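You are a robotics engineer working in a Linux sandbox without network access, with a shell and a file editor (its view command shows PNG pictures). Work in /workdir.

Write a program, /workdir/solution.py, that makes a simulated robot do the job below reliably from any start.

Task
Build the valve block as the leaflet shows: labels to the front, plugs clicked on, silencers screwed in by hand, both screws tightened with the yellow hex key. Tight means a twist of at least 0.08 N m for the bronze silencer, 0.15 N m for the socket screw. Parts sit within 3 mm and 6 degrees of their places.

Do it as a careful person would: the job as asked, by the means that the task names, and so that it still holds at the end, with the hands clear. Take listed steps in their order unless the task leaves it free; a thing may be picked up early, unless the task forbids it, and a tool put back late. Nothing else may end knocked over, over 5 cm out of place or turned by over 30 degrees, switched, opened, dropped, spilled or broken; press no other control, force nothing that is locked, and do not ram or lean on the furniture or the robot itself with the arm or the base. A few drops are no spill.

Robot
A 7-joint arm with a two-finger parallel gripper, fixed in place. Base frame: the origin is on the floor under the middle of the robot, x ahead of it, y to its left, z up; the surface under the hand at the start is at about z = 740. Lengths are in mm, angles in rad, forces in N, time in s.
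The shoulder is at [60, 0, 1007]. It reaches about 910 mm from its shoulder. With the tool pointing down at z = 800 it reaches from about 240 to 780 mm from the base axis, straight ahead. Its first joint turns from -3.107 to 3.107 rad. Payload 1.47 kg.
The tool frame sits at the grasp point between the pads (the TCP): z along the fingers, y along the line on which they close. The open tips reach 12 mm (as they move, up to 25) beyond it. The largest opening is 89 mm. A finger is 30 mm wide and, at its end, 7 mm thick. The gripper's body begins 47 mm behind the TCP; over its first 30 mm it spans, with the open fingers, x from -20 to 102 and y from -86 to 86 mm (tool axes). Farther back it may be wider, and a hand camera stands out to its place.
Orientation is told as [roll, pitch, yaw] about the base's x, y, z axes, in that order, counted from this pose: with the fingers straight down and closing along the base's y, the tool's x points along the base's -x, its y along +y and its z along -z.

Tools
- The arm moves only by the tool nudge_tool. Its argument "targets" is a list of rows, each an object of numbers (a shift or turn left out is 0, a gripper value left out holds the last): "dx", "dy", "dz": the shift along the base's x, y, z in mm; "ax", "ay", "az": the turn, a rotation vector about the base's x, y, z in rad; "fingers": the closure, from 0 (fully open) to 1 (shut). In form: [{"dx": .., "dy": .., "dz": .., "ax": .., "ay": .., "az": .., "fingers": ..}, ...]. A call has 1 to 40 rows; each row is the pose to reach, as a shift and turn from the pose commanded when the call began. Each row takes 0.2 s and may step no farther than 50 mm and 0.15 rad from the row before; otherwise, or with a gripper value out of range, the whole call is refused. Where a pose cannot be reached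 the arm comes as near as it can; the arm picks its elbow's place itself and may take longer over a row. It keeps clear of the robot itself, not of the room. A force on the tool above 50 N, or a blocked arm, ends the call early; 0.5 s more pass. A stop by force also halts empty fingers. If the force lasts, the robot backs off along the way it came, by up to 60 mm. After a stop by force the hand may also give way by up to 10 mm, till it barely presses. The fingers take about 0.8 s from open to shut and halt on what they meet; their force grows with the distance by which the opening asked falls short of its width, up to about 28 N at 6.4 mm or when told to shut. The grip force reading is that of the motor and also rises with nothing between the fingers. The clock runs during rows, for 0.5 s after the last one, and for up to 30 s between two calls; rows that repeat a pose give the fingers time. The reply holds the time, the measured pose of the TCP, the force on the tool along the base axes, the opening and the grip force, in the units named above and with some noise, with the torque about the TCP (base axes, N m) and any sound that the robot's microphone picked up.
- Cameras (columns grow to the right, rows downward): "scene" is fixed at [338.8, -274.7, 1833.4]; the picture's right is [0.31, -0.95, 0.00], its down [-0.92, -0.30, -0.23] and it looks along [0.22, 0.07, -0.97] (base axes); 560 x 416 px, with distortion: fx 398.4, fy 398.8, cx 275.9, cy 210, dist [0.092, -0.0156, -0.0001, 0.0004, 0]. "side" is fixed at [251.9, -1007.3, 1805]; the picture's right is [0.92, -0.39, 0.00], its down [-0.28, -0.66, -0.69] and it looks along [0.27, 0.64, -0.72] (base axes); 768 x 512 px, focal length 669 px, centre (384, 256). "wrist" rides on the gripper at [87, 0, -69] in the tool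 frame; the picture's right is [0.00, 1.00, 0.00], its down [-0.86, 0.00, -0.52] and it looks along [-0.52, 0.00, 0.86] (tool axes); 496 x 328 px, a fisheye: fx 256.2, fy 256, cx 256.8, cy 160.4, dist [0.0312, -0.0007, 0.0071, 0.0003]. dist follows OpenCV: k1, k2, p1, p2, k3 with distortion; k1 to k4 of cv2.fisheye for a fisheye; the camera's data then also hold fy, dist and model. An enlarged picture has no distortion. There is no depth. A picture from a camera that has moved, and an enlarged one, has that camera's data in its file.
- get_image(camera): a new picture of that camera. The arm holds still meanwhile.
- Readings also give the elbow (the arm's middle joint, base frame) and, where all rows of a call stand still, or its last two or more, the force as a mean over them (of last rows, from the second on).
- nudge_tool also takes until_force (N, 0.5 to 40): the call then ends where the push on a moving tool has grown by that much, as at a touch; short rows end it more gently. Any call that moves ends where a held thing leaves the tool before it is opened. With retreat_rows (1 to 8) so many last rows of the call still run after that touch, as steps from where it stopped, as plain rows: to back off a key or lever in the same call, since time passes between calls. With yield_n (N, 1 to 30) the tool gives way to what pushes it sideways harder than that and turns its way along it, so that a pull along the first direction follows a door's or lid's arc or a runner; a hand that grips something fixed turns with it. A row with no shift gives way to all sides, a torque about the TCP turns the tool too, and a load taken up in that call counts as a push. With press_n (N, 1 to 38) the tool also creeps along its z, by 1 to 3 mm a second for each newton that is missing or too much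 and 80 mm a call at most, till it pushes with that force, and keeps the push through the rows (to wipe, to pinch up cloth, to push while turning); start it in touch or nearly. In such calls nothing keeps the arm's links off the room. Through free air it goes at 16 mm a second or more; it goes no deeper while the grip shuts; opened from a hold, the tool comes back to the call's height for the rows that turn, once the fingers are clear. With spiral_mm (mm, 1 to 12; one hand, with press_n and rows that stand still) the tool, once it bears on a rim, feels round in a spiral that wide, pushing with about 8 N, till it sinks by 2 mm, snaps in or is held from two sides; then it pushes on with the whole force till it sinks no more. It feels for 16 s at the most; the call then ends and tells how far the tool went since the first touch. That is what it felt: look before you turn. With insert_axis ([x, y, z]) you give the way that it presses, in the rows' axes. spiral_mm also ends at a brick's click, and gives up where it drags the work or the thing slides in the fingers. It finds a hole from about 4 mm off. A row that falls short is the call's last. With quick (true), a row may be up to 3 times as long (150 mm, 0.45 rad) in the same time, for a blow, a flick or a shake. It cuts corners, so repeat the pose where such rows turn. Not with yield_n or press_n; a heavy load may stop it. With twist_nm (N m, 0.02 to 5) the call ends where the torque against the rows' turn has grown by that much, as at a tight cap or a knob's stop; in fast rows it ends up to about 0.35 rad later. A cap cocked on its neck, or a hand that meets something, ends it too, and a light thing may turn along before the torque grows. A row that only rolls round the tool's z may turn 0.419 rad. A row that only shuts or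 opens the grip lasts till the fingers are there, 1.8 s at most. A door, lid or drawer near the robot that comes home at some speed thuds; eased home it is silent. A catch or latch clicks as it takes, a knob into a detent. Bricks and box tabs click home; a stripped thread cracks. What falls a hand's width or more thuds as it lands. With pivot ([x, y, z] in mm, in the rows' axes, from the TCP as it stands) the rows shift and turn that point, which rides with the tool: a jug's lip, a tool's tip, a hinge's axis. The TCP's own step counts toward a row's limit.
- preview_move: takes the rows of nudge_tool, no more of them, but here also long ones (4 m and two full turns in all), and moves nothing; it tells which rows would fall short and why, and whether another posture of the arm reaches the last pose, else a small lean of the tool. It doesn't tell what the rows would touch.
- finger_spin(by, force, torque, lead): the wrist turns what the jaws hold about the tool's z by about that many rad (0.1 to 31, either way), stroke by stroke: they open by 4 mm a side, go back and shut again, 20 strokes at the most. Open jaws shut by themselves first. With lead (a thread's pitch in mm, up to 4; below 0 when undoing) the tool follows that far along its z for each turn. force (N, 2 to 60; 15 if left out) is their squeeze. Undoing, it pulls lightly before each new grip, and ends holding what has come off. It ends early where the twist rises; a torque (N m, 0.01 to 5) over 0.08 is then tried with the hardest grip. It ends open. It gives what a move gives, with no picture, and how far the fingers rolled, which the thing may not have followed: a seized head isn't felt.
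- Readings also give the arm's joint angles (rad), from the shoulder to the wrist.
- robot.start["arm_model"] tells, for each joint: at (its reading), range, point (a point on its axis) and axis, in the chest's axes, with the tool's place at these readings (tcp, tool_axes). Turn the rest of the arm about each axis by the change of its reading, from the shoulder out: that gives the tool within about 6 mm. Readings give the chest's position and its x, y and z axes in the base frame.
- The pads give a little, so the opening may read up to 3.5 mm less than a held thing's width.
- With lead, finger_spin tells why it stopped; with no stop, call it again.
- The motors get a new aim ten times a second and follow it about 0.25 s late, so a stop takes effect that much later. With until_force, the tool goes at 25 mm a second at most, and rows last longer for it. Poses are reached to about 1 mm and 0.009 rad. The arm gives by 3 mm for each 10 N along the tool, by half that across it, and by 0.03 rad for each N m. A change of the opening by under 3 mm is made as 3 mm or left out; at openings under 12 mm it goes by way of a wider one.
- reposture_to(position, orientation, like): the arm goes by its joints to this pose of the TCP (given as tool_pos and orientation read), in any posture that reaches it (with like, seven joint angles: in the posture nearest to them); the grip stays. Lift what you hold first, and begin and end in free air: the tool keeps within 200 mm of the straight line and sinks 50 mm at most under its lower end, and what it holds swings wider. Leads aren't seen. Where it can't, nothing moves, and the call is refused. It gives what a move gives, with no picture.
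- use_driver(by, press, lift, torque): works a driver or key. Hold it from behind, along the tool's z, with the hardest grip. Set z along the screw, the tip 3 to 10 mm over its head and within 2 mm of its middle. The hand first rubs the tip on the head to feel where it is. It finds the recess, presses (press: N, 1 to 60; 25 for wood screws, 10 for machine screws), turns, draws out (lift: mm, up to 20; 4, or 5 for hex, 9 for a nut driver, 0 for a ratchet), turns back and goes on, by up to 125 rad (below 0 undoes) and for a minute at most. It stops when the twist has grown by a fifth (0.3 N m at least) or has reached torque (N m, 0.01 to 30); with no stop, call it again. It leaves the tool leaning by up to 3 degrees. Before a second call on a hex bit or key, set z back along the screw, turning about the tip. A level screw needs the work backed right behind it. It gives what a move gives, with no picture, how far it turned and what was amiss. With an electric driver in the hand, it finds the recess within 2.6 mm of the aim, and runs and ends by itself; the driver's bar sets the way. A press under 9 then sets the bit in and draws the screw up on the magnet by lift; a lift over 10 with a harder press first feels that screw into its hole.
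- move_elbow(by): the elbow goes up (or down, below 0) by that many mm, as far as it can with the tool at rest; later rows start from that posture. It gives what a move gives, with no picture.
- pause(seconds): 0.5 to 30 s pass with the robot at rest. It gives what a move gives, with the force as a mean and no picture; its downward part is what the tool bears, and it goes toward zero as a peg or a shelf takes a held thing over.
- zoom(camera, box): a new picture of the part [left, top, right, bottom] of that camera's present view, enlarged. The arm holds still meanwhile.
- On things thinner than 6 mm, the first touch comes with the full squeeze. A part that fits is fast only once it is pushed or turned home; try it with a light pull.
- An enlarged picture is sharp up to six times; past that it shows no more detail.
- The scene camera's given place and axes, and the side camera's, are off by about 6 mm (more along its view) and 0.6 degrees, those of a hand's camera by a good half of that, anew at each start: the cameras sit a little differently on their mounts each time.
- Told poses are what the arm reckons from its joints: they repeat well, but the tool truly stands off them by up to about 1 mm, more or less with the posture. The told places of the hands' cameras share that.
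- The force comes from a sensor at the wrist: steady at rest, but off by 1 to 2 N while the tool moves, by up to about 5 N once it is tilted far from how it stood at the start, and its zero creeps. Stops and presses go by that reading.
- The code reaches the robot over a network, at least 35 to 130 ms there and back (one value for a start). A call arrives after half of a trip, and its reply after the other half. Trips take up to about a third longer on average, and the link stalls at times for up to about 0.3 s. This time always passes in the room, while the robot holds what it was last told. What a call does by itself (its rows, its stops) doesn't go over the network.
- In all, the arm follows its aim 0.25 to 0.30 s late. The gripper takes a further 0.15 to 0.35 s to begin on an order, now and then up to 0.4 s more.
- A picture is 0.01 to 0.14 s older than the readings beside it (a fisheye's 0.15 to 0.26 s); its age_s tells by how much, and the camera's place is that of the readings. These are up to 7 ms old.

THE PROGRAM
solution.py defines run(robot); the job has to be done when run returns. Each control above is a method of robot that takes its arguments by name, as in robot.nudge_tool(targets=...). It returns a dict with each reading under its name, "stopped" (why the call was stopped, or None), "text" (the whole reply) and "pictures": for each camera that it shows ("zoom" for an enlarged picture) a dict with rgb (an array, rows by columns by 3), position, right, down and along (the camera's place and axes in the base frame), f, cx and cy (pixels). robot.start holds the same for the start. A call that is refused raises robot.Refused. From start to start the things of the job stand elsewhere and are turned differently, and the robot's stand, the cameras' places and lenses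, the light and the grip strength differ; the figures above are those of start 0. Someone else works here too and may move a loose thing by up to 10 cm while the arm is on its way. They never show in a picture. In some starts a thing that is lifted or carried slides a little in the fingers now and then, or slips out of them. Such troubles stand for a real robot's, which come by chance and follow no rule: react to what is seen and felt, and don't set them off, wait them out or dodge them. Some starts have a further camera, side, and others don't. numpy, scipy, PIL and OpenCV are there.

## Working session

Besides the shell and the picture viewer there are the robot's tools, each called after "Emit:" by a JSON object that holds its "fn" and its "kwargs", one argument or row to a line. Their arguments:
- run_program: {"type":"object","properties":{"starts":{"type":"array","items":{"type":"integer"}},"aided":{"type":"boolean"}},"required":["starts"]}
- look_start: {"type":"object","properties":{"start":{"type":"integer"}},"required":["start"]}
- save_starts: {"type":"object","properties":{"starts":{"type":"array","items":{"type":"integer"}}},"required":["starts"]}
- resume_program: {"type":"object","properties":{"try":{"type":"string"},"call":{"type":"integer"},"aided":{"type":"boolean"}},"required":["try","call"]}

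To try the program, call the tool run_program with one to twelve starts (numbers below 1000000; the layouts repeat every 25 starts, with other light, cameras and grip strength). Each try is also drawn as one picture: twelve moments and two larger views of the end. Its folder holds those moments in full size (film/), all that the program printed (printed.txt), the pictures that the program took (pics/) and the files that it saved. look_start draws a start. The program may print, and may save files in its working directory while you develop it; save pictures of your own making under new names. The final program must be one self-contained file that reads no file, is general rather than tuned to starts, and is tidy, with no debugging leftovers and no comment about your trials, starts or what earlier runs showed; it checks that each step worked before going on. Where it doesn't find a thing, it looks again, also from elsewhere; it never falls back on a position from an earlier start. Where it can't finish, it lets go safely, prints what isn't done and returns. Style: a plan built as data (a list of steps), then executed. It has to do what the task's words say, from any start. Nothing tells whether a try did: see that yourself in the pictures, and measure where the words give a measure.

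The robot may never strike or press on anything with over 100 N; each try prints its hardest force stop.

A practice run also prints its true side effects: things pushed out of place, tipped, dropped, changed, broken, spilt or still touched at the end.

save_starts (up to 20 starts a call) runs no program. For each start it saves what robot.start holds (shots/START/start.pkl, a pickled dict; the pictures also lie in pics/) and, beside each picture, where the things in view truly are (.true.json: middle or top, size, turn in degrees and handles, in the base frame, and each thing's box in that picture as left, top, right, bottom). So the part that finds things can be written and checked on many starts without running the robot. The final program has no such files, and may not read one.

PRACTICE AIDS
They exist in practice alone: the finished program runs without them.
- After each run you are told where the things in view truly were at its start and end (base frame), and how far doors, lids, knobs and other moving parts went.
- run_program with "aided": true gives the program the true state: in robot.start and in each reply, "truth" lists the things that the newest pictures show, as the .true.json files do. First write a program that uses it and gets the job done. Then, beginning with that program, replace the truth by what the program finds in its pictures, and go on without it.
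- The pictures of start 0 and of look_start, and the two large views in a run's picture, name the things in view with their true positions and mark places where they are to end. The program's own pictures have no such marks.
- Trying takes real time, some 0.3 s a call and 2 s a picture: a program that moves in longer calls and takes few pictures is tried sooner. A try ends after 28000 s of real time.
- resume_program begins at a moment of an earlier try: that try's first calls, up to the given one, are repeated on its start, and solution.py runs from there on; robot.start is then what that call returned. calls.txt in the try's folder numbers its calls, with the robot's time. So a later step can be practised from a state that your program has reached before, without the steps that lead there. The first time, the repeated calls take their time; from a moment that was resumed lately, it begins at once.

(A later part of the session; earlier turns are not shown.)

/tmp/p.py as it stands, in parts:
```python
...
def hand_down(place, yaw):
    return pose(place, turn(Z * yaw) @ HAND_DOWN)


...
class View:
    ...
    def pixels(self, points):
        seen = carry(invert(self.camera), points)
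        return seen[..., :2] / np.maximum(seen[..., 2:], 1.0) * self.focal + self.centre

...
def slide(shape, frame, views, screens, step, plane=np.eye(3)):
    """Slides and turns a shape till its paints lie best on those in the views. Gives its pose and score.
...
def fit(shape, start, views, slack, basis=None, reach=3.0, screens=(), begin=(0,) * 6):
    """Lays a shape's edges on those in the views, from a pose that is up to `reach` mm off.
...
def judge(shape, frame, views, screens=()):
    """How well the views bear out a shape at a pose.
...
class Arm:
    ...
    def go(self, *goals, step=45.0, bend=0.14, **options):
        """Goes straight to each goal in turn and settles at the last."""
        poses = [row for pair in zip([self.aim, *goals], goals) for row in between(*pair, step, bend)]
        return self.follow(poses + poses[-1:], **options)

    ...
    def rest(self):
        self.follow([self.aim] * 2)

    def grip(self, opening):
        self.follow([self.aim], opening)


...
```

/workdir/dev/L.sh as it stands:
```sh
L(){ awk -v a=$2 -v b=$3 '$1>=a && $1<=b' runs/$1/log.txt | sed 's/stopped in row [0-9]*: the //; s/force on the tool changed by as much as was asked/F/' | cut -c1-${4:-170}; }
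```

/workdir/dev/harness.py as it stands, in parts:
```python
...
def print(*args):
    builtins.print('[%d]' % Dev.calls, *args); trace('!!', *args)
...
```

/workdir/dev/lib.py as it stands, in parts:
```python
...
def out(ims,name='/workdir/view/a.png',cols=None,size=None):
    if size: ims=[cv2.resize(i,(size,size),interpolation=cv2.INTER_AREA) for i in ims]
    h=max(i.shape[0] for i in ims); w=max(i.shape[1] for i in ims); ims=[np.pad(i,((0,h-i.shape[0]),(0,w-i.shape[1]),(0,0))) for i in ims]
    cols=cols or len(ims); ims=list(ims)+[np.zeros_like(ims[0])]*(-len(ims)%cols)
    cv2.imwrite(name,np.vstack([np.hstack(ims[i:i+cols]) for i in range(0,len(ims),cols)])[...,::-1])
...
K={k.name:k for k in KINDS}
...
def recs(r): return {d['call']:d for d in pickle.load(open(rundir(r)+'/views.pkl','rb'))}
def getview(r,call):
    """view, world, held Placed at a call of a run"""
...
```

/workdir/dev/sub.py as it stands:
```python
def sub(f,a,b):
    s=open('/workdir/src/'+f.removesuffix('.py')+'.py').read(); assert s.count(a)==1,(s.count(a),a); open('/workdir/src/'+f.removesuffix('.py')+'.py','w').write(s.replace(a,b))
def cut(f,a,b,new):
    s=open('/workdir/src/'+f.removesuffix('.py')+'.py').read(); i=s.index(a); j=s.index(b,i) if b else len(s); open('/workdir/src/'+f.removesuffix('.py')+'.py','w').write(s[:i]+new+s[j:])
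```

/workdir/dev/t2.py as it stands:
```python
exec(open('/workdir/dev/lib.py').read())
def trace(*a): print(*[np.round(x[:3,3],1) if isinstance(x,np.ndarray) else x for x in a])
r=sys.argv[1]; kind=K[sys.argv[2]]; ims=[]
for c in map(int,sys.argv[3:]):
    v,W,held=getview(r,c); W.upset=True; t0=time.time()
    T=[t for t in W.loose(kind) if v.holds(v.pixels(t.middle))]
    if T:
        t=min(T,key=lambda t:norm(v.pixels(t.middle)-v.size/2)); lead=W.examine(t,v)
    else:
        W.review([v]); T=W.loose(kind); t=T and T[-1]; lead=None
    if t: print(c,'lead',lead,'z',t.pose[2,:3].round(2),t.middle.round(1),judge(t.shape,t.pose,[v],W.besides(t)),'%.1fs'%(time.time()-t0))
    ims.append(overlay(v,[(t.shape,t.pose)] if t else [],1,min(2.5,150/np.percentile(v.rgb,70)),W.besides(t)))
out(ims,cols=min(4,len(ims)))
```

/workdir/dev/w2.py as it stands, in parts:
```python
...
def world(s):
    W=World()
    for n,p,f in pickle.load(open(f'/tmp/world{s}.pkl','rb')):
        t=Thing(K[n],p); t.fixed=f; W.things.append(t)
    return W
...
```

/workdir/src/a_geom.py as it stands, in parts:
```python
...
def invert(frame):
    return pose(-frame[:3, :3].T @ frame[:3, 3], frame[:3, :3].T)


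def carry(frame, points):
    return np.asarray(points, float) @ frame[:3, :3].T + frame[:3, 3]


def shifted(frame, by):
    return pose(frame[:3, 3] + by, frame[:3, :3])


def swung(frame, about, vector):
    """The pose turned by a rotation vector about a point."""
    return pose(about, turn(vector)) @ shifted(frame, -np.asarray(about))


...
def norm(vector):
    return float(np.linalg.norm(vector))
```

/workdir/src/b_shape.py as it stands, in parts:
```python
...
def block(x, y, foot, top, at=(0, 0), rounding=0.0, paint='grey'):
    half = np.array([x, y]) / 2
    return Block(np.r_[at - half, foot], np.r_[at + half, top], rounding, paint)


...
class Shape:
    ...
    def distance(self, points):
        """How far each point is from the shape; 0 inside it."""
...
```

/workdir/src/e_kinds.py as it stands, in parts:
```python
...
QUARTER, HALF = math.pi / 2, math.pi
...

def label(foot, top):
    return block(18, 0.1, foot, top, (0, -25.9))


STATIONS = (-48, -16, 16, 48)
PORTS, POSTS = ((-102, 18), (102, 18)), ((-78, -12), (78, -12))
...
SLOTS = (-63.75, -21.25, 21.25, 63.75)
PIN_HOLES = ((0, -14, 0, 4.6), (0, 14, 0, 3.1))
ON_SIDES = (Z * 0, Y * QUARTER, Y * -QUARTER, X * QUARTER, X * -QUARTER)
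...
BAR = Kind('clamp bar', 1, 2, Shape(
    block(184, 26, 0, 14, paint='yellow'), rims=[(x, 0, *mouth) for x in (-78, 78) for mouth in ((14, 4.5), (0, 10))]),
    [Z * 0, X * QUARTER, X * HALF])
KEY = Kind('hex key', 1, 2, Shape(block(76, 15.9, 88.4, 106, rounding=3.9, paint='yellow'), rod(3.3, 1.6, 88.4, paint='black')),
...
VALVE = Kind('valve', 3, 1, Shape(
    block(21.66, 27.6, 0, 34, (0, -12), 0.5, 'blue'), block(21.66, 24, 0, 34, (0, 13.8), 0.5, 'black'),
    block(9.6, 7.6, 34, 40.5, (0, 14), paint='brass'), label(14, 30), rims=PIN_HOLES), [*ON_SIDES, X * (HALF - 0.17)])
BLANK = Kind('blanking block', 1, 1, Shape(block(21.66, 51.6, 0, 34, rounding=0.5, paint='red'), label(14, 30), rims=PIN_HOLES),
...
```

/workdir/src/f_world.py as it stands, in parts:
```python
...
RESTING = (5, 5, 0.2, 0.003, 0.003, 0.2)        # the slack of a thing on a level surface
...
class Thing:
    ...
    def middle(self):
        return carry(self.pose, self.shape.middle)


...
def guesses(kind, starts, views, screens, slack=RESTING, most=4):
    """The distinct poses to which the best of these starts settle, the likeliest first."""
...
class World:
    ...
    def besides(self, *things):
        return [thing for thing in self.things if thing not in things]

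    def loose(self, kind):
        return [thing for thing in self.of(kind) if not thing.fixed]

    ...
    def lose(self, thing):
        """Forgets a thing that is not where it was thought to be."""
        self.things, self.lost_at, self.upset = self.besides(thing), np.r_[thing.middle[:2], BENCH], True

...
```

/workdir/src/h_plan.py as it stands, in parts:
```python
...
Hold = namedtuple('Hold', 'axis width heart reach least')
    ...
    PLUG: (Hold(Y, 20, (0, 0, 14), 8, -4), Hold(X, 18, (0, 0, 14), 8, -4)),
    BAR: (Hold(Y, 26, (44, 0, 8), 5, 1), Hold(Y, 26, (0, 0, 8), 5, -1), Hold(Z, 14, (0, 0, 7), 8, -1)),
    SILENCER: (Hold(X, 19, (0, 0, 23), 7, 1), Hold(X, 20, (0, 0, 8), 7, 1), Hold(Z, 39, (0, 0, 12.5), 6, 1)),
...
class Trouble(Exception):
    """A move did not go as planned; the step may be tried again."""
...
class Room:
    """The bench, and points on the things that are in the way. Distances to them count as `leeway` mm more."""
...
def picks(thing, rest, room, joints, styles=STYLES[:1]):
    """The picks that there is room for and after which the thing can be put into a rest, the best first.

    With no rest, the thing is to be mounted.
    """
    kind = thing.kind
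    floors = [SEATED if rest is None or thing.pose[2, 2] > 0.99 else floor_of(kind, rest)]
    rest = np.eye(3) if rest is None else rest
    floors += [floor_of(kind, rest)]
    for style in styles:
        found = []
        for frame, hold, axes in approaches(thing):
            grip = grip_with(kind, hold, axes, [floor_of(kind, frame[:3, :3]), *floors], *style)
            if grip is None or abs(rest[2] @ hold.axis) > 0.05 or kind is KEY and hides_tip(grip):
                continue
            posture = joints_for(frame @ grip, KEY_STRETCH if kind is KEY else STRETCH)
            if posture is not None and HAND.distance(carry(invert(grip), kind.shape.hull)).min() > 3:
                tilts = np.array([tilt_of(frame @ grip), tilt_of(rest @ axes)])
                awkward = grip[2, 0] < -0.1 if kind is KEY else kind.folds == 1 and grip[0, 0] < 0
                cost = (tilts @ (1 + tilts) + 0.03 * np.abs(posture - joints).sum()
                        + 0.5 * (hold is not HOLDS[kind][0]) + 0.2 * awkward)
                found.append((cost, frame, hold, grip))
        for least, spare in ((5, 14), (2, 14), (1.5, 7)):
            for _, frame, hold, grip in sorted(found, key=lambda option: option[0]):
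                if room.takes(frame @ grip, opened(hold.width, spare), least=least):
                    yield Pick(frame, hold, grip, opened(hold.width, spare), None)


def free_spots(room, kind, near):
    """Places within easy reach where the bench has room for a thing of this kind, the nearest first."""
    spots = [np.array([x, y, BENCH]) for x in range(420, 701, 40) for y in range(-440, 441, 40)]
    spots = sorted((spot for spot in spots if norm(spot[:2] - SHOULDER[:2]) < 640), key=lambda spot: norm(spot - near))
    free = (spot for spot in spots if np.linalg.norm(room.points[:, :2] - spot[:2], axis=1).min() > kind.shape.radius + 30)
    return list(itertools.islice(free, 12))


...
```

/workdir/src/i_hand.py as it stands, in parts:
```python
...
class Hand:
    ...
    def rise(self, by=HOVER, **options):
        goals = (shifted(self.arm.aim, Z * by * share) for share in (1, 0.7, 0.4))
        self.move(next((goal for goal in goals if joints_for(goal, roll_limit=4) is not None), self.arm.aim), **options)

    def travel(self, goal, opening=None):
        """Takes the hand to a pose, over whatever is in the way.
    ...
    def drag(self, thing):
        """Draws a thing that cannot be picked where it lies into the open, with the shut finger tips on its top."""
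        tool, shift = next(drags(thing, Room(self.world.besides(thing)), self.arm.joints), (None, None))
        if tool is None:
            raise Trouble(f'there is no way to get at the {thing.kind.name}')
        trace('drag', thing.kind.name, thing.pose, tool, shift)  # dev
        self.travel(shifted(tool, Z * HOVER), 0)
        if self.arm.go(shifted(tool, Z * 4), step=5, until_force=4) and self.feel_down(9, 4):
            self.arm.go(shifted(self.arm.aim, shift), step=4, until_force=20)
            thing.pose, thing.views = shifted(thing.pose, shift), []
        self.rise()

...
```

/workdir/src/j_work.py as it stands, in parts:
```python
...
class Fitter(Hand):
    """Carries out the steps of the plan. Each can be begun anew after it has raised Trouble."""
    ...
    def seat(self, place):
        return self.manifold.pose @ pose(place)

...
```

```bash
cd /workdir; cat dev/build.py dev/harness.py dev/v.py
```

```text
"""build.py [prod] | [last=N] [resume=RUN:STEP] [skip=a,b]"""
import sys,glob,subprocess
a=dict(x.split('=') if '=' in x else (x,1) for x in sys.argv[1:])
s=''.join(open(f).read() for f in sorted(glob.glob('/workdir/src/*.py')))
if 'prod' in a:
    s=''.join(l for l in s.splitlines(True) if not l.rstrip().endswith('# dev')); assert 'trace' not in s
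else:
    r=a.get('resume'); r=r and (r.split(':')[0],int(r.split(':')[1]))
    s+='\nRESUME, LAST, SKIP = %r, %s, (%s)\n'%(r,a.get('last'),a['skip']+',' if 'skip' in a else '')+open('/workdir/dev/harness.py').read()
    if 'exp' in a: s+=open(a['exp']).read()
    if r:
        import pickle; print('resume at call',pickle.load(open('/workdir/runs/%s/state%02d.pkl'%r,'rb'))['calls'])
open(a.get('out','/workdir/solution.py'),'w').write(s); compile(s,'s','exec'); print(len(s.splitlines()),'lines')
import ast,builtins,symtable,re
top=symtable.symtable(s,'s','exec'); G={x.get_name() for x in top.get_symbols() if x.is_assigned() or x.is_imported() or x.is_namespace()}|set(dir(builtins))
used=set()
def walk(t):
    for x in t.get_symbols():
        if x.is_referenced() and (x.is_global() or t is top):
            used.add(x.get_name())
            if x.get_name() not in G: print('UNDEFINED',x.get_name(),'in',t.get_name())
    for c in t.get_children(): walk(c)
walk(top)
tree=ast.parse(s); attrs={n.attr for n in ast.walk(tree) if isinstance(n,ast.Attribute) and isinstance(n.ctx,ast.Load)}
defs={n.name for n in ast.walk(tree) if isinstance(n,ast.FunctionDef)}|{n.attr for n in ast.walk(tree) if isinstance(n,ast.Attribute) and isinstance(n.ctx,ast.Store)}
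for n in ast.walk(tree):
    if isinstance(n,ast.Attribute) and ast.unparse(n.value) in('self','self.arm','self.world','arm','world','view','room') and n.attr not in defs and n.attr not in('__dict__',): print('NO ATTR',ast.unparse(n))
if 'prod' in a:
    print('unused:',sorted((G-set(dir(builtins)))-used-{'run'}),sorted(n.name for c in tree.body if isinstance(c,ast.ClassDef) for n in c.body if isinstance(n,ast.FunctionDef) and n.name not in attrs and n.name[0]!='_'))
    print('long lines:',sum(len(l)>130 for l in s.splitlines()))


# ================================================================ dev harness
import builtins, pickle, copyreg, os, time, traceback, glob
np.set_printoptions(suppress=True, linewidth=250, precision=2)
class Dev:
    calls = 0; t = 0.0; log = open('log.txt', 'w'); views = []; fitter = None
def _fmt(a):
    if isinstance(a, np.ndarray) and a.shape == (4, 4):
        return '<%s yaw %.2f zz %.2f>' % (np.round(a[:3, 3], 1), heading(a[:, 0]), a[2, 2])
    if isinstance(a, Proof): return 'P(a%d s%.2f p%.2f e%.2f m%d)' % a
    if isinstance(a, (float, np.floating)): return '%.3f' % a
    if isinstance(a, np.ndarray) and a.shape == (6,): return '%s%s' % (np.round(a[:3], 2), np.array2string(a[3:], precision=3))
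    if isinstance(a, str): return a.split(';')[0][:110] if a.startswith('stopped') else a
    return str(a)
def trace(*args):
    if args[0] == 'view':
        v, f = args[1], Dev.fitter
        Dev.views.append(dict(call=Dev.calls, tool=v.tool, opening=f.arm.opening, f=v.focal, cx=v.centre[0], cy=v.centre[1], mount=f.eye.mount, cast=f.eye.cast,
                              things=[(t.kind.name, t.pose, t.fixed) for t in f.world.things], held=f.world.held and (f.world.held.kind.name, f.in_hand), truth=Dev.truth))
        pickle.dump(Dev.views, open('views.pkl', 'wb')); return
    builtins.print('%4d %6.1f' % (Dev.calls, Dev.t), *map(_fmt, args), file=Dev.log, flush=True)
def print(*args):
    builtins.print('[%d]' % Dev.calls, *args); trace('!!', *args)
class Counted:
    def __init__(self, robot): self._r = robot; self.start = robot.start; self.Refused = robot.Refused; Dev.truth = None
    def __getattr__(self, name):
        def call(**k):
            try: r = getattr(self._r, name)(**k)
            except self._r.Refused as e: trace('REFUSED', name, str(e)[:200]); raise
            Dev.calls += 1; Dev.t = r.get('time') or Dev.t; Dev.truth = r.get('truth')
            for l in r['text'].splitlines():
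                if l.startswith('heard') or 'out of reach' in l or 'passed its limit' in l or 'left the' in l or 'short' in l: trace('>>', l[:200])
            return r
        return call
def _state(f):
    th = lambda t: t and dict(t.__dict__, kind=t.kind.name, shape=None, views=[])
    return dict(things=[th(t) for t in f.world.things], held=th(f.world.held), mount=f.eye.mount, cast=f.eye.cast, lens={k: v for k, v in f.eye.lens.items()},
                arm={k: v for k, v in f.arm.__dict__.items() if k not in ('robot', 'reply')}, hold=f.hold and f.world.held and [h is f.hold for h in HOLDS[f.world.held.kind]].index(True),
                rest={k: v for k, v in f.__dict__.items() if k not in ('arm', 'world', 'eye', 'hold')}, calls=Dev.calls)
def _restore(robot, s):
    def th(d):
        k = next(k for k in KINDS if k.name == d['kind']); t = Thing(k, d['pose']); t.__dict__.update(d, kind=k, shape=k.shape); return t
    robot.start = dict(robot.start, pictures={'wrist': s['lens']}, **{'opening': 0, 'stopped': None, 'tool_pos': [0, 0, 0], 'orientation': [0, 0, 0], 'wrist_force': [0] * 3, 'moment': [0] * 3, 'joint angles': [0] * 7})
    f = Fitter(robot); f.__dict__.update(s['rest']); f.arm.__dict__.update(s['arm']); f.eye.mount, f.eye.cast = s['mount'], s['cast']
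    f.world.things = [th(d) for d in s['things']]; f.world.held = s['held'] and th(s['held'])
    f.hold = f.world.held and HOLDS[f.world.held.kind][s['hold']]; Dev.calls = s['calls']
    return f
def run(robot):
    robot = Counted(robot); first = 0
    if RESUME:
        first = RESUME[1]; fitter = _restore(robot, pickle.load(open('/workdir/runs/%s/state%02d.pkl' % RESUME, 'rb')))
    else: fitter = Fitter(robot)
    Dev.fitter = fitter
    try:
        for number, step in list(enumerate(PLAN))[first:LAST]:
            pickle.dump(_state(fitter), open('state%02d.pkl' % number, 'wb')); trace('==== step', number, step.words, 'cpu %.0f' % time.process_time())
            if number in SKIP: continue
            if not carry_out(fitter, step):
                fitter.leave(); print('Not done from step', number, step.words); return
        pickle.dump(_state(fitter), open('state%02d.pkl' % (number + 1), 'wb')); print('done')
    except Exception:
        trace(traceback.format_exc()); raise
"""v.py RUN k cols call[p] ..."""
exec(open('/workdir/dev/lib.py').read())
out([shown(sys.argv[1],int(c.rstrip('p')),float(sys.argv[2]),c.endswith('p')) for c in sys.argv[4:]],cols=int(sys.argv[3]))
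```

```bash
cd /workdir; cat > /tmp/e1.py <<'E'
exec(open('/workdir/dev/sub.py').read())
sub('e_kinds',"((14, 4.5), (0, 10))]),\n    [Z * 0, X * QUARTER, X * HALF])","((14, 4.5), (0, 9.2))]),\n    [Z * 0, X * QUARTER, X * HALF, Y * -QUARTER])")
sub('h_plan',"Hold(Z, 14, (0, 0, 7), 8, -1)),","Hold(Z, 14, (44, 0, 7), 8, -1)),")
sub('h_plan',"HAND.distance(carry(invert(grip), kind.shape.hull)).min() > 3","HAND.distance(carry(invert(grip), kind.shape.cloud)).min() > 3")
sub('i_hand',"""            self.arm.go(shifted(self.arm.aim, shift), step=4, until_force=20)
""","""            pressing = shifted(self.arm.aim, Z * -2.5)
            self.arm.go(pressing, shifted(pressing, shift), step=4, until_force=30)
""")
E
python3 /tmp/e1.py; python3 dev/w3.py clamp 16 1
```

```text
0 start2 15 rest 3 r369 rel-0.7 room60 w26 t0.79 R zz1.0 1s
1 start100 15 rest 1 r402 rel0.9 room60 w14 t0.61 R zz0.0 3s
2 start100 15 rest 3 r416 rel-2.2 room60 w26 t0.79 R zz1.0 1s
3 start100 15 rest 2 r392 rel-0.5 room60 w26 t0.79 R zz0.0 1s
4 start109 15 rest 2 r447 rel2.2 room60 w26 t0.79 R zz0.0 1s
5 start2 15 rest 3 r388 rel-2.2 room60 w26 t0.79 R zz1.0 1s
6 start10 15 rest 2 r397 rel-1.8 room60 w26 t0.26 R zz0.0 1s
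7 start100 15 rest 2 r468 rel0.1 room56 w26 t0.79 R zz0.0 1s
8 start10 15 rest 1 r406 rel-1.6 room60 w14 t0.17 R zz0.0 3s
9 start6 15 rest 1 r394 rel-0.9 room55 w14 t0.79 R zz0.0 3s
10 start6 15 rest 0 r391 rel0.3 room60 w26 t0.00 0s
11 start6 15 rest 0 r462 rel0.4 room3 w26 t0.00 0s
12 start100 15 rest 2 r434 rel-1.3 room60 w26 t0.61 R zz0.0 1s
13 start100 15 rest 2 r403 rel0.8 room60 w26 t0.79 R zz0.0 1s
14 start10 15 rest 1 r381 rel-2.5 room60 w14 t0.79 R zz0.0 3s
15 start10 15 rest 2 r416 rel-1.9 room45 w26 t0.44 R zz0.0 1s
```

```bash
cd /workdir; . dev/L.sh; L 034_start123 290 380 200 | grep -v " base \| over " | head -70; echo; L 034_start137 130 200 200 | head -40
```

```text
 294  542.5 held 0 [ 0.15 -0.06  0.04][ 0.002 -0.002  0.001] P(a1182 s0.86 p0.97 e0.97 m362) P(a1182 s0.86 p0.97 e0.97 m362)
 302  558.4 examined valve <[505.4 -90.1 740. ] yaw -2.74 zz 1.00> P(a1943 s1.00 p0.99 e0.98 m715) [(548, 3), (598, 42), (600, 42), (619, 37)]
 302  558.4 pick valve <[505.4 -90.1 740.1] yaw -2.74 zz 1.00> 52 <[ 0.   0.  32.3] yaw -0.00 zz -1.00> None
 305  563.9 before closing P(a2102 s1.00 p1.00 e0.96 m649) 0.487
 309  569.9 >> heard: thud
 310  570.9 !! put a valve on station 3: DROPPED on purpose at [ 560. -127.  870.] share 0.4
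 313  576.6 noticed valve <[ 563.9 -126.7  765.8] yaw -2.99 zz 0.00> P(a1442 s1.00 p0.92 e0.85 m491)
 319  593.1 examined valve <[ 563.5 -125.4  765.8] yaw -2.99 zz 0.00> P(a1768 s1.00 p0.94 e0.78 m455) [(49, 48)]
 322  604.0 !! put a valve on station 3: the valve is not where it was
 325  611.0 noticed valve <[ 564.  -126.   765.8] yaw -2.99 zz 0.00> P(a1460 s1.00 p0.91 e0.88 m525)
 331  627.4 examined valve <[ 563.3 -125.6  765.8] yaw -2.99 zz 0.00> P(a1842 s1.00 p0.94 e0.86 m551) [(83, 48), (83, 48)]
 334  637.8 !! put a valve on station 3: the valve is not where it was
 337  644.4 noticed valve <[ 563.7 -126.3  765.8] yaw -2.99 zz 0.00> P(a1455 s1.00 p0.91 e0.87 m517)
 343  661.5 examined valve <[ 563.4 -125.6  765.8] yaw -2.99 zz 0.00> P(a1845 s1.00 p0.94 e0.86 m553) [(87, 48), (88, 48)]
 346  671.6 !! put a valve on station 3: the valve is not where it was
 349  678.5 noticed valve <[ 563.7 -126.2  765.8] yaw -2.99 zz 0.00> P(a1454 s1.00 p0.91 e0.87 m521)
 355  695.1 examined valve <[ 563.7 -125.8  765.9] yaw -2.99 zz 0.00> P(a1570 s1.00 p0.91 e0.84 m501) [(101, 48), (102, 48)]
 358  705.2 !! put a valve on station 3: the valve is not where it was
 361  712.1 noticed valve <[ 563.8 -126.5  765.8] yaw -2.99 zz 0.00> P(a1455 s1.00 p0.91 e0.88 m530)
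 367  728.5 examined valve <[ 563.2 -125.4  765.8] yaw -2.99 zz 0.00> P(a1846 s1.00 p0.94 e0.86 m558) [(81, 48), (81, 48)]
 370  738.6 !! put a valve on station 3: the valve is not where it was
 370  738.6 !! FAILED put a valve on station 3
 372  745.6 ==== step 8 put the blanking block on station 4 cpu 214
 374  747.3 noticed valve <[ 563.8 -126.   765.8] yaw -2.99 zz 0.00> P(a1452 s1.00 p0.91 e0.87 m514)
 377  753.9 examined blanking block <[565.4 296.7 740. ] yaw 2.36 zz 1.00> P(a1988 s1.00 p1.00 e1.00 m457) [(0, 0), (0, 56), (64, 62), (64, 40)]
 380  758.2 examined blanking block <[566.  296.6 740.1] yaw -0.79 zz 1.00> P(a1744 s1.00 p0.95 e0.87 m455) [(10, 56), (10, 56), (123, 62), (135, 40)]

 132  251.9 examined valve <[741.7 193.5 740. ] yaw -1.06 zz 1.00> P(a1930 s1.00 p0.98 e0.95 m592) []
 132  251.9 pick valve <[741.8 193.6 740. ] yaw -1.06 zz 1.00> 52 <[ 0.   0.  32.3] yaw -0.00 zz -1.00> None
 135  257.4 before closing P(a2087 s1.00 p0.98 e0.90 m561) 0.537
 139  263.7 >> heard: thud
 140  264.8 !! put a valve on station 1: DROPPED on purpose at [718. 106. 870.] share 0.5
 192  360.5 examined valve <[698.  338.9 740. ] yaw -0.40 zz 1.00> P(a1878 s1.00 p0.96 e0.97 m597) []
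 192  360.5 pick valve <[698.  338.9 740. ] yaw -0.40 zz 1.00> 52 <[-1.2  0.  32.3] yaw -0.00 zz -1.00> None
 195  366.1 before closing P(a2044 s1.00 p0.98 e0.96 m596) 0.488
 199  377.9 base manifold [-0.38  0.22  0.  ] P(a4210 s0.32 p0.99 e0.88 m528)
 199  377.9 held 0 [ 0.13 -0.05 -0.02][-0.001  0.007 -0.001] P(a1811 s0.88 p0.99 e0.97 m585) P(a1811 s0.88 p0.99 e0.97 m585)
```

```bash
cd /workdir; python3 - <<'E'
exec(open('/workdir/dev/lib.py').read())
print([c for c in recs('034_start123') if 310<c<335]); print([c for c in recs('034_start137') if 138<c<195])
E
python3 dev/v.py 034_start123 1 4 313 316 319 322
```

```text
[313, 316, 319, 322, 325, 328, 331, 334]
[143, 146, 149, 152, 154, 157, 160, 163, 166, 168, 171, 174, 177, 180, 183, 186, 189, 192]
```

View /workdir/view/a.png

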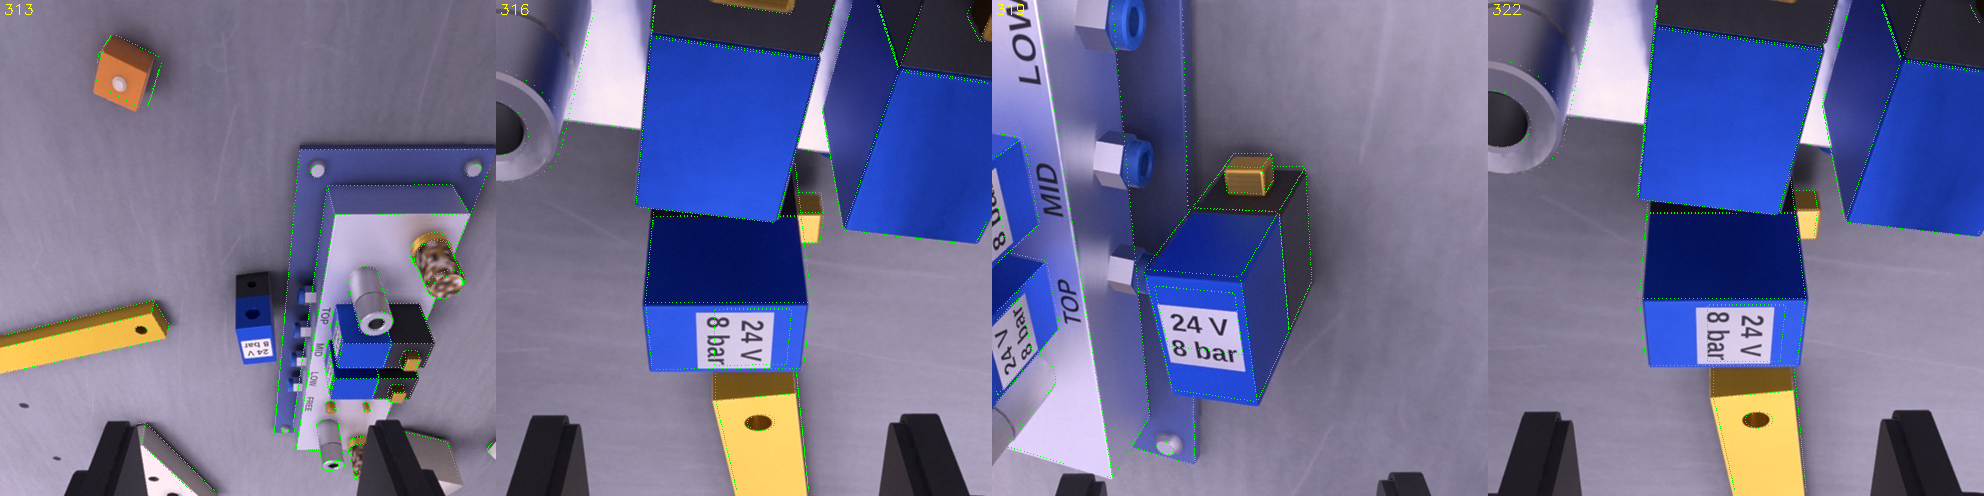

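```bash
cd /workdir; python3 - <<'E'
exec(open('/workdir/dev/lib.py').read())
for c in (316,322):
    v,W,held=getview('034_start123',c); t=min(W.loose(VALVE),key=lambda t:norm(v.pixels(t.middle)-v.size/2)); sc=W.besides(t)
    print(t.middle.round(1), judge(t.shape,t.pose,[v],sc))
    f,s=slide(t.shape,t.pose,[v],sc,t.shape.radius/3); print(' slid',carry(f,t.shape.middle).round(1),s)
    f=fit(t.shape,t.pose,[v],RESTING,screens=sc); print(' fit',carry(f,t.shape.middle).round(1),judge(t.shape,f,[v],sc))
    for g in guesses(VALVE,[t.pose],[v],sc): print('  ',carry(g.pose,t.shape.middle).round(1),g.proof)
E
python3 dev/v.py 034_start137 1 4 143 146 149 152 154 157 160 163
```

```text
[ 566.9 -146.7  765.9] Proof(area=np.float64(1456.004976230148), shown=np.float64(0.9999999999999999), paint=np.float64(0.9258812350241574), edges=np.float32(0.14932081), merit=np.float64(-128.45567399181752))
 slid [ 565.9 -146.7  765.9] 0.03257441564548178
 fit [ 566.  -146.1  765.9] Proof(area=np.float64(1469.98669421918), shown=np.float64(1.0000000000000002), paint=np.float64(0.9255653431485877), edges=np.float32(0.8286019), merit=np.float64(332.7045940500005))
   [ 566.  -146.1  765.9] Proof(area=np.float64(1469.9758831182412), shown=np.float64(0.9999999999999999), paint=np.float64(0.9255601646001992), edges=np.float32(0.83090997), merit=np.float64(329.5247018347568))
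   [ 565.  -139.7  765.9] Proof(area=np.float64(1460.4830634364591), shown=np.float64(1.0), paint=np.float64(0.8155988387580455), edges=np.float32(0.6998289), merit=np.float64(213.2590386619141))
[ 566.5 -145.5  766. ] Proof(area=np.float64(1470.6379129277755), shown=np.float64(1.0), paint=np.float64(0.9146851559795967), edges=np.float32(0.30043718), merit=np.float64(-34.9698104209603))
 slid [ 565.8 -147.   766. ] 0.03293908909666586
 fit [ 566.1 -146.2  766. ] Proof(area=np.float64(1483.4578222075727), shown=np.float64(1.0000000000000004), paint=np.float64(0.9387868522863666), edges=np.float32(0.80928046), merit=np.float64(343.89570908273686))
   [ 566.1 -146.2  766. ] Proof(area=np.float64(1487.466994248251), shown=np.float64(1.0), paint=np.float64(0.9408603337200026), edges=np.float32(0.80294144), merit=np.float64(335.35552441393094))
   [ 565.2 -139.7  766. ] Proof(area=np.float64(1481.528619137166), shown=np.float64(0.9999999999999999), paint=np.float64(0.8284943621855562), edges=np.float32(0.6948415), merit=np.float64(219.85606218073892))
```

View /workdir/view/a.png

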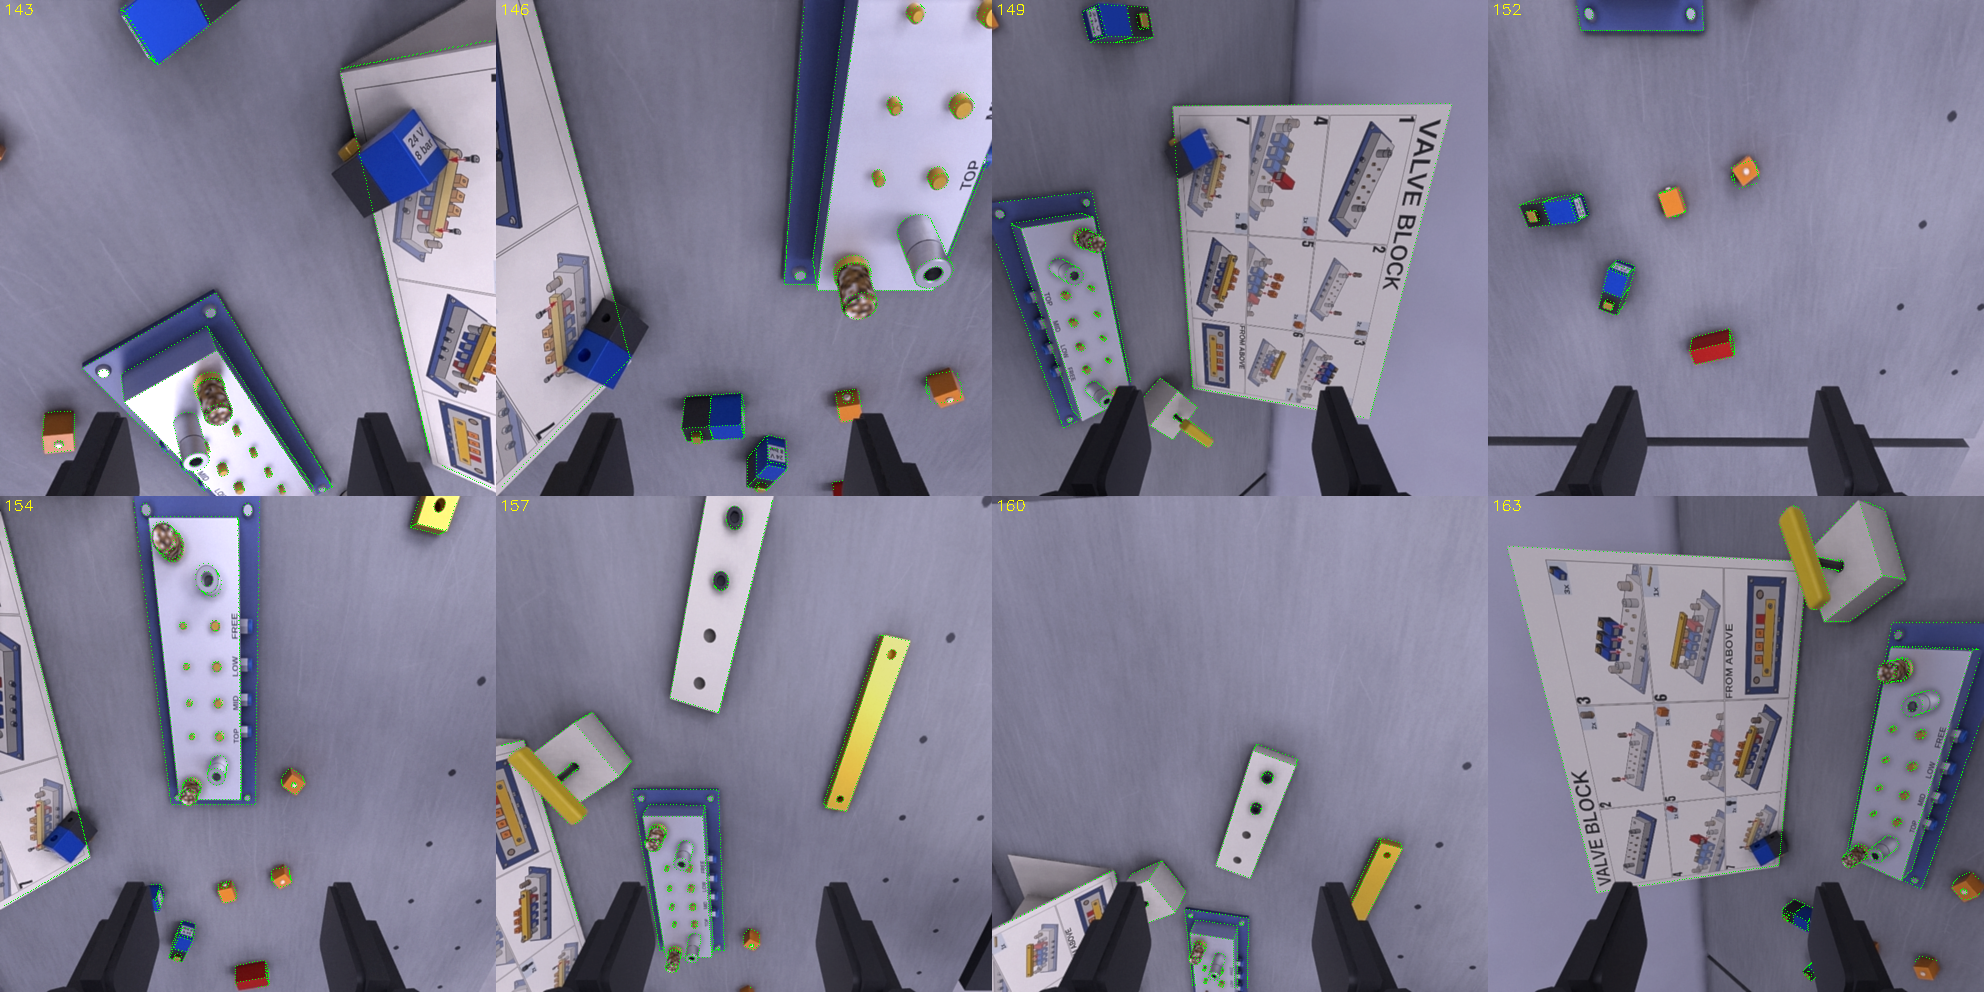

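```bash
cd /workdir; cat > /tmp/e1.py <<'E'
exec(open('/workdir/dev/sub.py').read())
sub('f_world',"""        found = []
        for starts in self.starts(kind, view, pixel):
            found += guesses(kind, [*known, *starts], [view], screens, slack, 8 if known else 4)
""","""        found = guesses(kind, known, [view], screens, slack)
        for starts in self.starts(kind, view, pixel):
            found += guesses(kind, starts, [view], screens, slack, 8 if known else 4)
""")
E
python3 /tmp/e1.py; python3 dev/t2.py 034_start123 valve 316 319 322; python3 - <<'E'
exec(open('/workdir/dev/lib.py').read())
ims=[]
def rect(v,fr):
    xs=np.linspace(-14,14,281); zs=np.linspace(38,-4,421)
    P=np.stack(np.broadcast_arrays(xs[None,:],-25.9,zs[:,None]),-1); px=v.pixels(carry(fr,P)).astype(np.float32)
    im=cv2.remap(v.rgb,px[...,0],px[...,1],cv2.INTER_LINEAR).copy()
    for z in (0,10,14,20,30,34): cv2.line(im,(0,int((38-z)*10)),(30,int((38-z)*10)),(0,255,0),1); cv2.putText(im,str(z),(0,int((38-z)*10)-2),0,0.4,(255,255,0))
    return im
n=0
for r in ('034_start123','033_start122','033_start105'):
  for c in recs(r):
    d=recs(r)[c]
    cam=d['tool']@d['mount']
    for nm,p,fx in d['things']:
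        if nm in('valve','blanking block'):
            e=carry(invert(p),cam[:3,3]); q=carry(invert(cam),carry(p,(0,-26,17))); 
            if norm(e)<230 and -e[1]/norm(e)>0.6 and abs(q[0]/q[2]*d['f']+d['cx']-248)<170 and abs(q[1]/q[2]*d['f']+d['cy']-248)<170 and len(ims)<7 and (n:=n+1)%2:
                v,W,h=getview(r,c); f=fit(K[nm].shape,p,[v],RESTING); im=rect(v,f); cv2.putText(im,r[-3:]+' %d'%c,(100,14),0,0.5,(255,255,0)); ims.append(im)
out(ims)
E
```

```text
examined valve [ 563.  -126.1  765.8] Proof(area=np.float64(1469.9758831182412), shown=np.float64(0.9999999999999999), paint=np.float64(0.9255601646001992), edges=np.float32(0.83090997), merit=np.float64(329.5247018347568)) [(116, 48)]
316 lead 116.2656631728427 z [-0. -1. -0.] [ 566.1 -146.1  765.9] Proof(area=np.float64(1465.5346815841917), shown=np.float64(1.0), paint=np.float64(0.9247014332107757), edges=np.float32(0.8486761), merit=np.float64(344.7902153245071)) 2.6s
examined valve [ 563.5 -125.4  765.8] Proof(area=np.float64(1768.152235475607), shown=np.float64(0.9999999999999999), paint=np.float64(0.9384242833245681), edges=np.float32(0.7822814), merit=np.float64(457.0740189060431)) [(2, 0), (50, 48)]
319 lead 50.44749683124877 z [ 0. -1.  0.] [ 566.5 -145.5  766. ] Proof(area=np.float64(1768.747592620601), shown=np.float64(0.9999999999999998), paint=np.float64(0.9385302202019004), edges=np.float32(0.7875836), merit=np.float64(468.60625091367353)) 1.8s
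examined valve [ 563.2 -126.2  765.9] Proof(area=np.float64(1487.466994248251), shown=np.float64(1.0), paint=np.float64(0.9408603337200026), edges=np.float32(0.80294144), merit=np.float64(335.35552441393094)) [(115, 48)]
322 lead 115.49946223319202 z [-0. -1.  0.] [ 566.1 -146.2  766. ] Proof(area=np.float64(1487.5605046495127), shown=np.float64(0.9999999999999999), paint=np.float64(0.9390558322592395), edges=np.float32(0.8051463), merit=np.float64(341.2513960633622)) 2.7s
```

View /workdir/view/a.png

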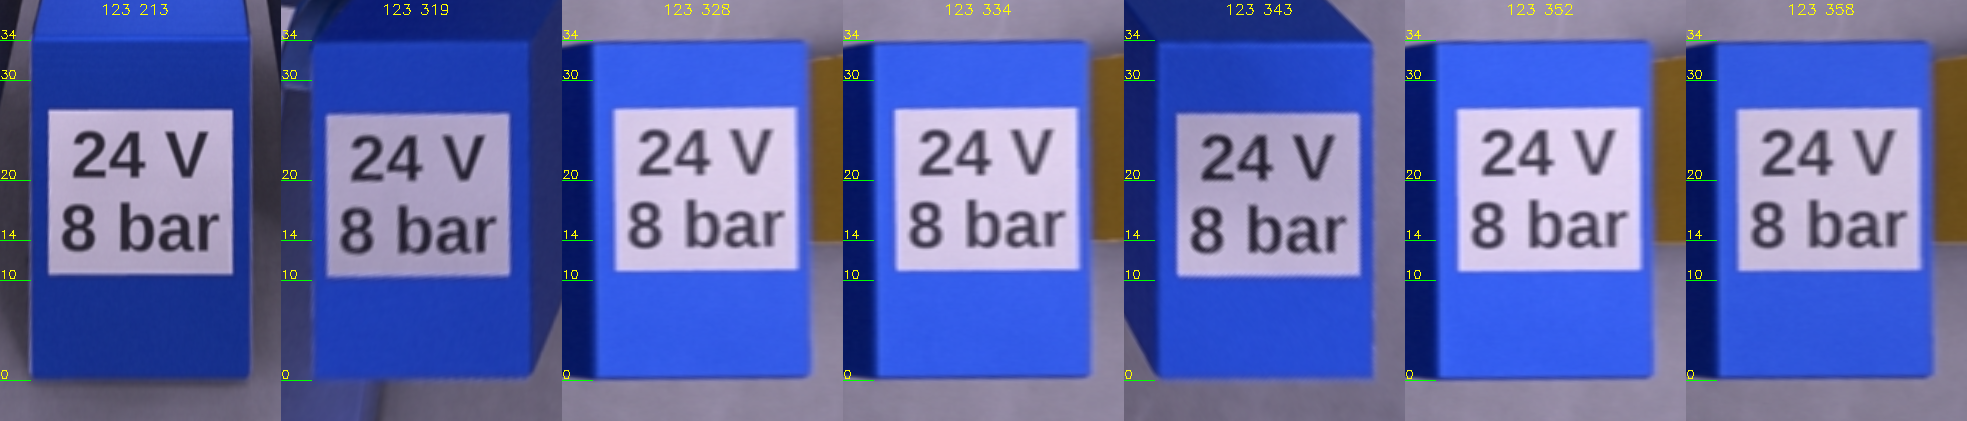

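```bash
cd /workdir; python3 - <<'E'
exec(open('/workdir/dev/lib.py').read())
ims=[]
def rect(v,fr):
    xs=np.linspace(-14,14,281); zs=np.linspace(38,-4,421)
    P=np.stack(np.broadcast_arrays(xs[None,:],-26.1,zs[:,None]),-1); px=v.pixels(carry(fr,P)).astype(np.float32)
    im=cv2.remap(v.rgb,px[...,0],px[...,1],cv2.INTER_LINEAR).copy()
    for z in (0,10,14,20,30,34): cv2.line(im,(0,int((38-z)*10)),(30,int((38-z)*10)),(0,255,0),1); cv2.putText(im,str(z),(0,int((38-z)*10)-2),0,0.4,(255,255,0))
    return im
n=0
for r in ('034_start123','033_start122','033_start105','034_start138','034_start124','034_start137'):
  for c in recs(r):
    d=recs(r)[c]
    cam=d['tool']@d['mount']
    for nm,p,fx in d['things']:
        if nm in('blanking block',):
            e=carry(invert(p),cam[:3,3]); q=carry(invert(cam),carry(p,(0,-26,17))); 
            if norm(e)<230 and -e[1]/norm(e)>0.5 and abs(q[0]/q[2]*d['f']+d['cx']-248)<170 and abs(q[1]/q[2]*d['f']+d['cy']-248)<170 and len(ims)<7 and (n:=n+1)%2:
                v,W,h=getview(r,c); f=fit(K[nm].shape,p,[v],RESTING); im=rect(v,f); cv2.putText(im,r[-3:]+' %d'%c,(100,14),0,0.5,(255,255,0)); ims.append(im)
out(ims)
E
```

```text
(no output)
```

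View /workdir/view/a.png

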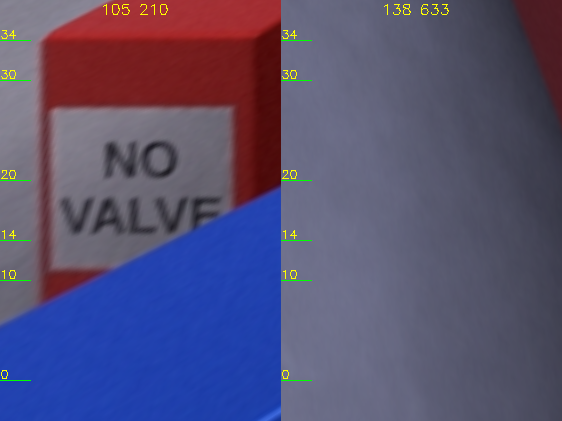

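```bash
cd /workdir; cat > /tmp/e1.py <<'E'
exec(open('/workdir/dev/sub.py').read())
cut('e_kinds',"def label(foot, top):","STATIONS = ","")
sub('e_kinds',"PIN_HOLES = ","LABEL = block(18.4, 0.1, 10.7, 27.1, (0, -25.9))\nPIN_HOLES = ")
s=open('/workdir/src/e_kinds.py').read().replace("label(14, 30)","LABEL"); open('/workdir/src/e_kinds.py','w').write(s)
E
python3 /tmp/e1.py; . dev/L.sh; L 034_start123 190 290 200 | grep -v " base \| over " | head -50; python3 dev/t2.py 034_start123 valve 196 199 202 205 210 213
```

```text
 191  356.2 held 0 [0.   0.02 0.01][0.    0.001 0.001] P(a1870 s0.89 p1.00 e0.91 m578) P(a1870 s0.89 p1.00 e0.91 m578)
 194  361.4 tap [0. 0. 0.] [-0.12 -0.14  0.1 ] [ 0.8 -0.2  1. ]
 195  363.4 home 0.007 False
 198  365.9 measured valve [ 0.22  0.52 -0.  ] [0.09 0.41 0.01][0.003 0.007 0.005] P(a1979 s1.00 p1.00 e0.94 m674)
 198  365.9 ==== step 6 put a valve on station 2 cpu 75
 202  372.4 examined valve <[586.3 -21.7 750.9] yaw -2.44 zz 0.00> P(a1995 s1.00 p0.89 e0.85 m475) [(100, 48)]
 202  372.4 pick valve <[586.4 -21.5 751. ] yaw -2.36 zz 0.00> 52 <[17.9  0.  27. ] yaw 3.14 zz -0.50> <[512. -80. 740.] yaw -1.57 zz 1.00>
 205  378.5 before closing P(a1601 s1.00 p0.23 e0.16 m-414) 12.219
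 207  381.7 !! put a valve on station 2: the fingers did not find the valve as it was seen
 210  386.6 examined valve <[787.7 106.9 740. ] yaw -2.25 zz 1.00> P(a1409 s1.00 p0.95 e0.86 m415) [(0, 0), (318, 48)]
 210  386.6 pick valve <[787.8 106.8 740. ] yaw -2.25 zz 1.00> 22 <[ 0.  -2.8 34.7] yaw -1.57 zz -0.98> <[668.5 191.5 740. ] yaw -2.36 zz 1.00>
 213  392.6 before closing P(a1428 s1.00 p0.90 e0.70 m248) 1.932
 217  401.5 held 0 [-1.43 -0.06  0.03][-0.001 -0.006 -0.   ] P(a1226 s0.86 p0.92 e0.85 m364) P(a1226 s0.86 p0.92 e0.85 m364)
 224  416.1 examined valve <[669.  191.8 740. ] yaw -2.35 zz 1.00> P(a1936 s1.00 p0.99 e0.96 m696) [(567, 41), (571, 42)]
 224  416.1 pick valve <[669.  191.8 740. ] yaw -2.35 zz 1.00> 52 <[ 0.   0.  32.3] yaw -0.00 zz -1.00> None
 227  421.4 before closing P(a2099 s1.00 p1.00 e0.95 m645) 0.209
 232  431.3 !! put a valve on station 2: DROPPED on purpose at [677. -65. 864.] share 0.7
 235  436.6 gone valve <[586.4 -21.5 751. ] yaw -2.36 zz 0.00> P(a2152 s1.00 p0.02 e0.03 m-711)
 235  436.6 noticed valve <[635.8  25.4 750.8] yaw -2.65 zz 0.00> P(a2137 s1.00 p0.92 e0.85 m592)
 235  436.6 noticed valve <[789.5 -71.3 740. ] yaw 2.55 zz 1.00> P(a2131 s1.00 p0.92 e0.85 m575)
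 238  443.0 examined valve <[635.6  24.9 750.9] yaw -2.72 zz 0.00> P(a1996 s1.00 p0.91 e0.89 m516) [(63, 48)]
 238  443.0 pick valve <[635.6  25.  751. ] yaw -2.72 zz 0.00> 52 <[17.9  0.  27. ] yaw 3.14 zz -0.50> <[512.  80. 740.] yaw -1.57 zz 1.00>
 241  448.7 before closing P(a1649 s1.00 p0.89 e0.85 m443) 0.443
 247  458.4 held 0 [ 0.07 -0.02  0.12][ 0.002 -0.006  0.   ] P(a1488 s0.90 p0.88 e0.96 m527) P(a1488 s0.90 p0.88 e0.96 m527)
 255  473.7 examined valve <[511.9  80.4 740. ] yaw -1.56 zz 1.00> P(a1936 s1.00 p1.00 e0.99 m725) [(582, 41), (582, 41), (616, 37), (617, 37)]
 255  473.7 pick valve <[511.8  80.5 740. ] yaw -1.56 zz 1.00> 52 <[ 0.   0.  32.3] yaw -0.00 zz -1.00> None
 258  479.2 before closing P(a2106 s1.00 p1.00 e0.95 m687) 0.764
 262  489.2 held 0 [-0.    0.06  0.03][0.    0.013 0.   ] P(a1890 s0.89 p1.00 e0.95 m617) P(a1890 s0.89 p1.00 e0.95 m617)
 265  495.1 rim 0.197 F
 267  496.1 held 0 [ 0.21 -0.04  0.01][ 0.    -0.002  0.001] P(a1880 s0.89 p1.00 e0.83 m541) P(a1880 s0.89 p1.00 e0.83 m541)
 269  500.8 tap [0. 0. 0.] [-0.08 -0.38 -0.11] [ 0.  -0.2  1.1]
 270  502.7 home -0.091 False
 273  505.1 measured valve [-0.1   0.43 -0.  ] [0.21 0.32 0.08][-0.001  0.002  0.009] P(a1989 s1.00 p1.00 e0.93 m671)
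 273  505.1 ==== step 7 put a valve on station 3 cpu 94
 277  512.4 examined valve <[787.9 -72.4 740. ] yaw 2.55 zz 1.00> P(a1292 s1.00 p1.00 e0.86 m323) [(171, 48)]
 281  521.4 examined valve <[788.1 -71.3 740. ] yaw 2.55 zz 1.00> P(a1312 s1.00 p0.98 e0.92 m372) [(366, 48), (420, 79)]
 285  529.8 examined valve <[788.6 -72.  740. ] yaw 2.55 zz 1.00> P(a1290 s1.00 p0.98 e0.99 m453) [(583, 48)]
 285  529.8 pick valve <[788.7 -71.9 740. ] yaw 2.55 zz 1.00> 22 <[ 0.  10.3 31.2] yaw -1.57 zz -0.77> <[504.6 -91.1 740. ] yaw -2.75 zz 1.00>
 288  535.5 before closing P(a1369 s1.00 p0.97 e0.97 m377) 0.861Traceback (most recent call last):
  File "/workdir/dev/t2.py", line 5, in <module>
    v,W,held=getview(r,c); W.upset=True; t0=time.time()
             ~~~~~~~^^^^^
  File "<string>", line 34, in getview
KeyError: 196
```

```bash
cd /workdir; cat > dev/x4.py <<'E'

import random
_approach=Fitter.approach; _left=[3]; _rnd=random.Random()
def approach(self, base, seat, way):
    held=self.world.held
    if held.kind is BAR and _left[0] and base.fixed:
        _left[0]-=1; _rnd.seed(int(seat[0,3]*100+seat[1,3]*7)+_left[0])
        spot=free_spots(Room(self.world.things),BAR,np.array([470,_rnd.uniform(-100,100),740]))[0]
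        yaw=math.copysign(QUARTER,-self.arm.tool[1,0])+_rnd.uniform(-.5,.5)
        at=hand_down(spot+Z*_rnd.uniform(70,110),yaw); at=swung(at,at[:3,3],at[:3,0]*_rnd.choice((-1,1))*_rnd.uniform(0.4,0.7))
        self.travel(at); held.pose=self.held_pose
        self.world.held=None; self.arm.grip(60); self.arm.rest(); self.rise(); self.world.lose(held)
        raise Trouble('DROPPED on purpose at %s'%(held.middle.round()))
    return _approach(self,base,seat,way)
Fitter.approach=approach
E
python3 dev/build.py skip=1,2,3,4,5,6,7,8,9,10,11,12,13,14 last=16 exp=dev/x4.py
```

```text
2134 lines
```

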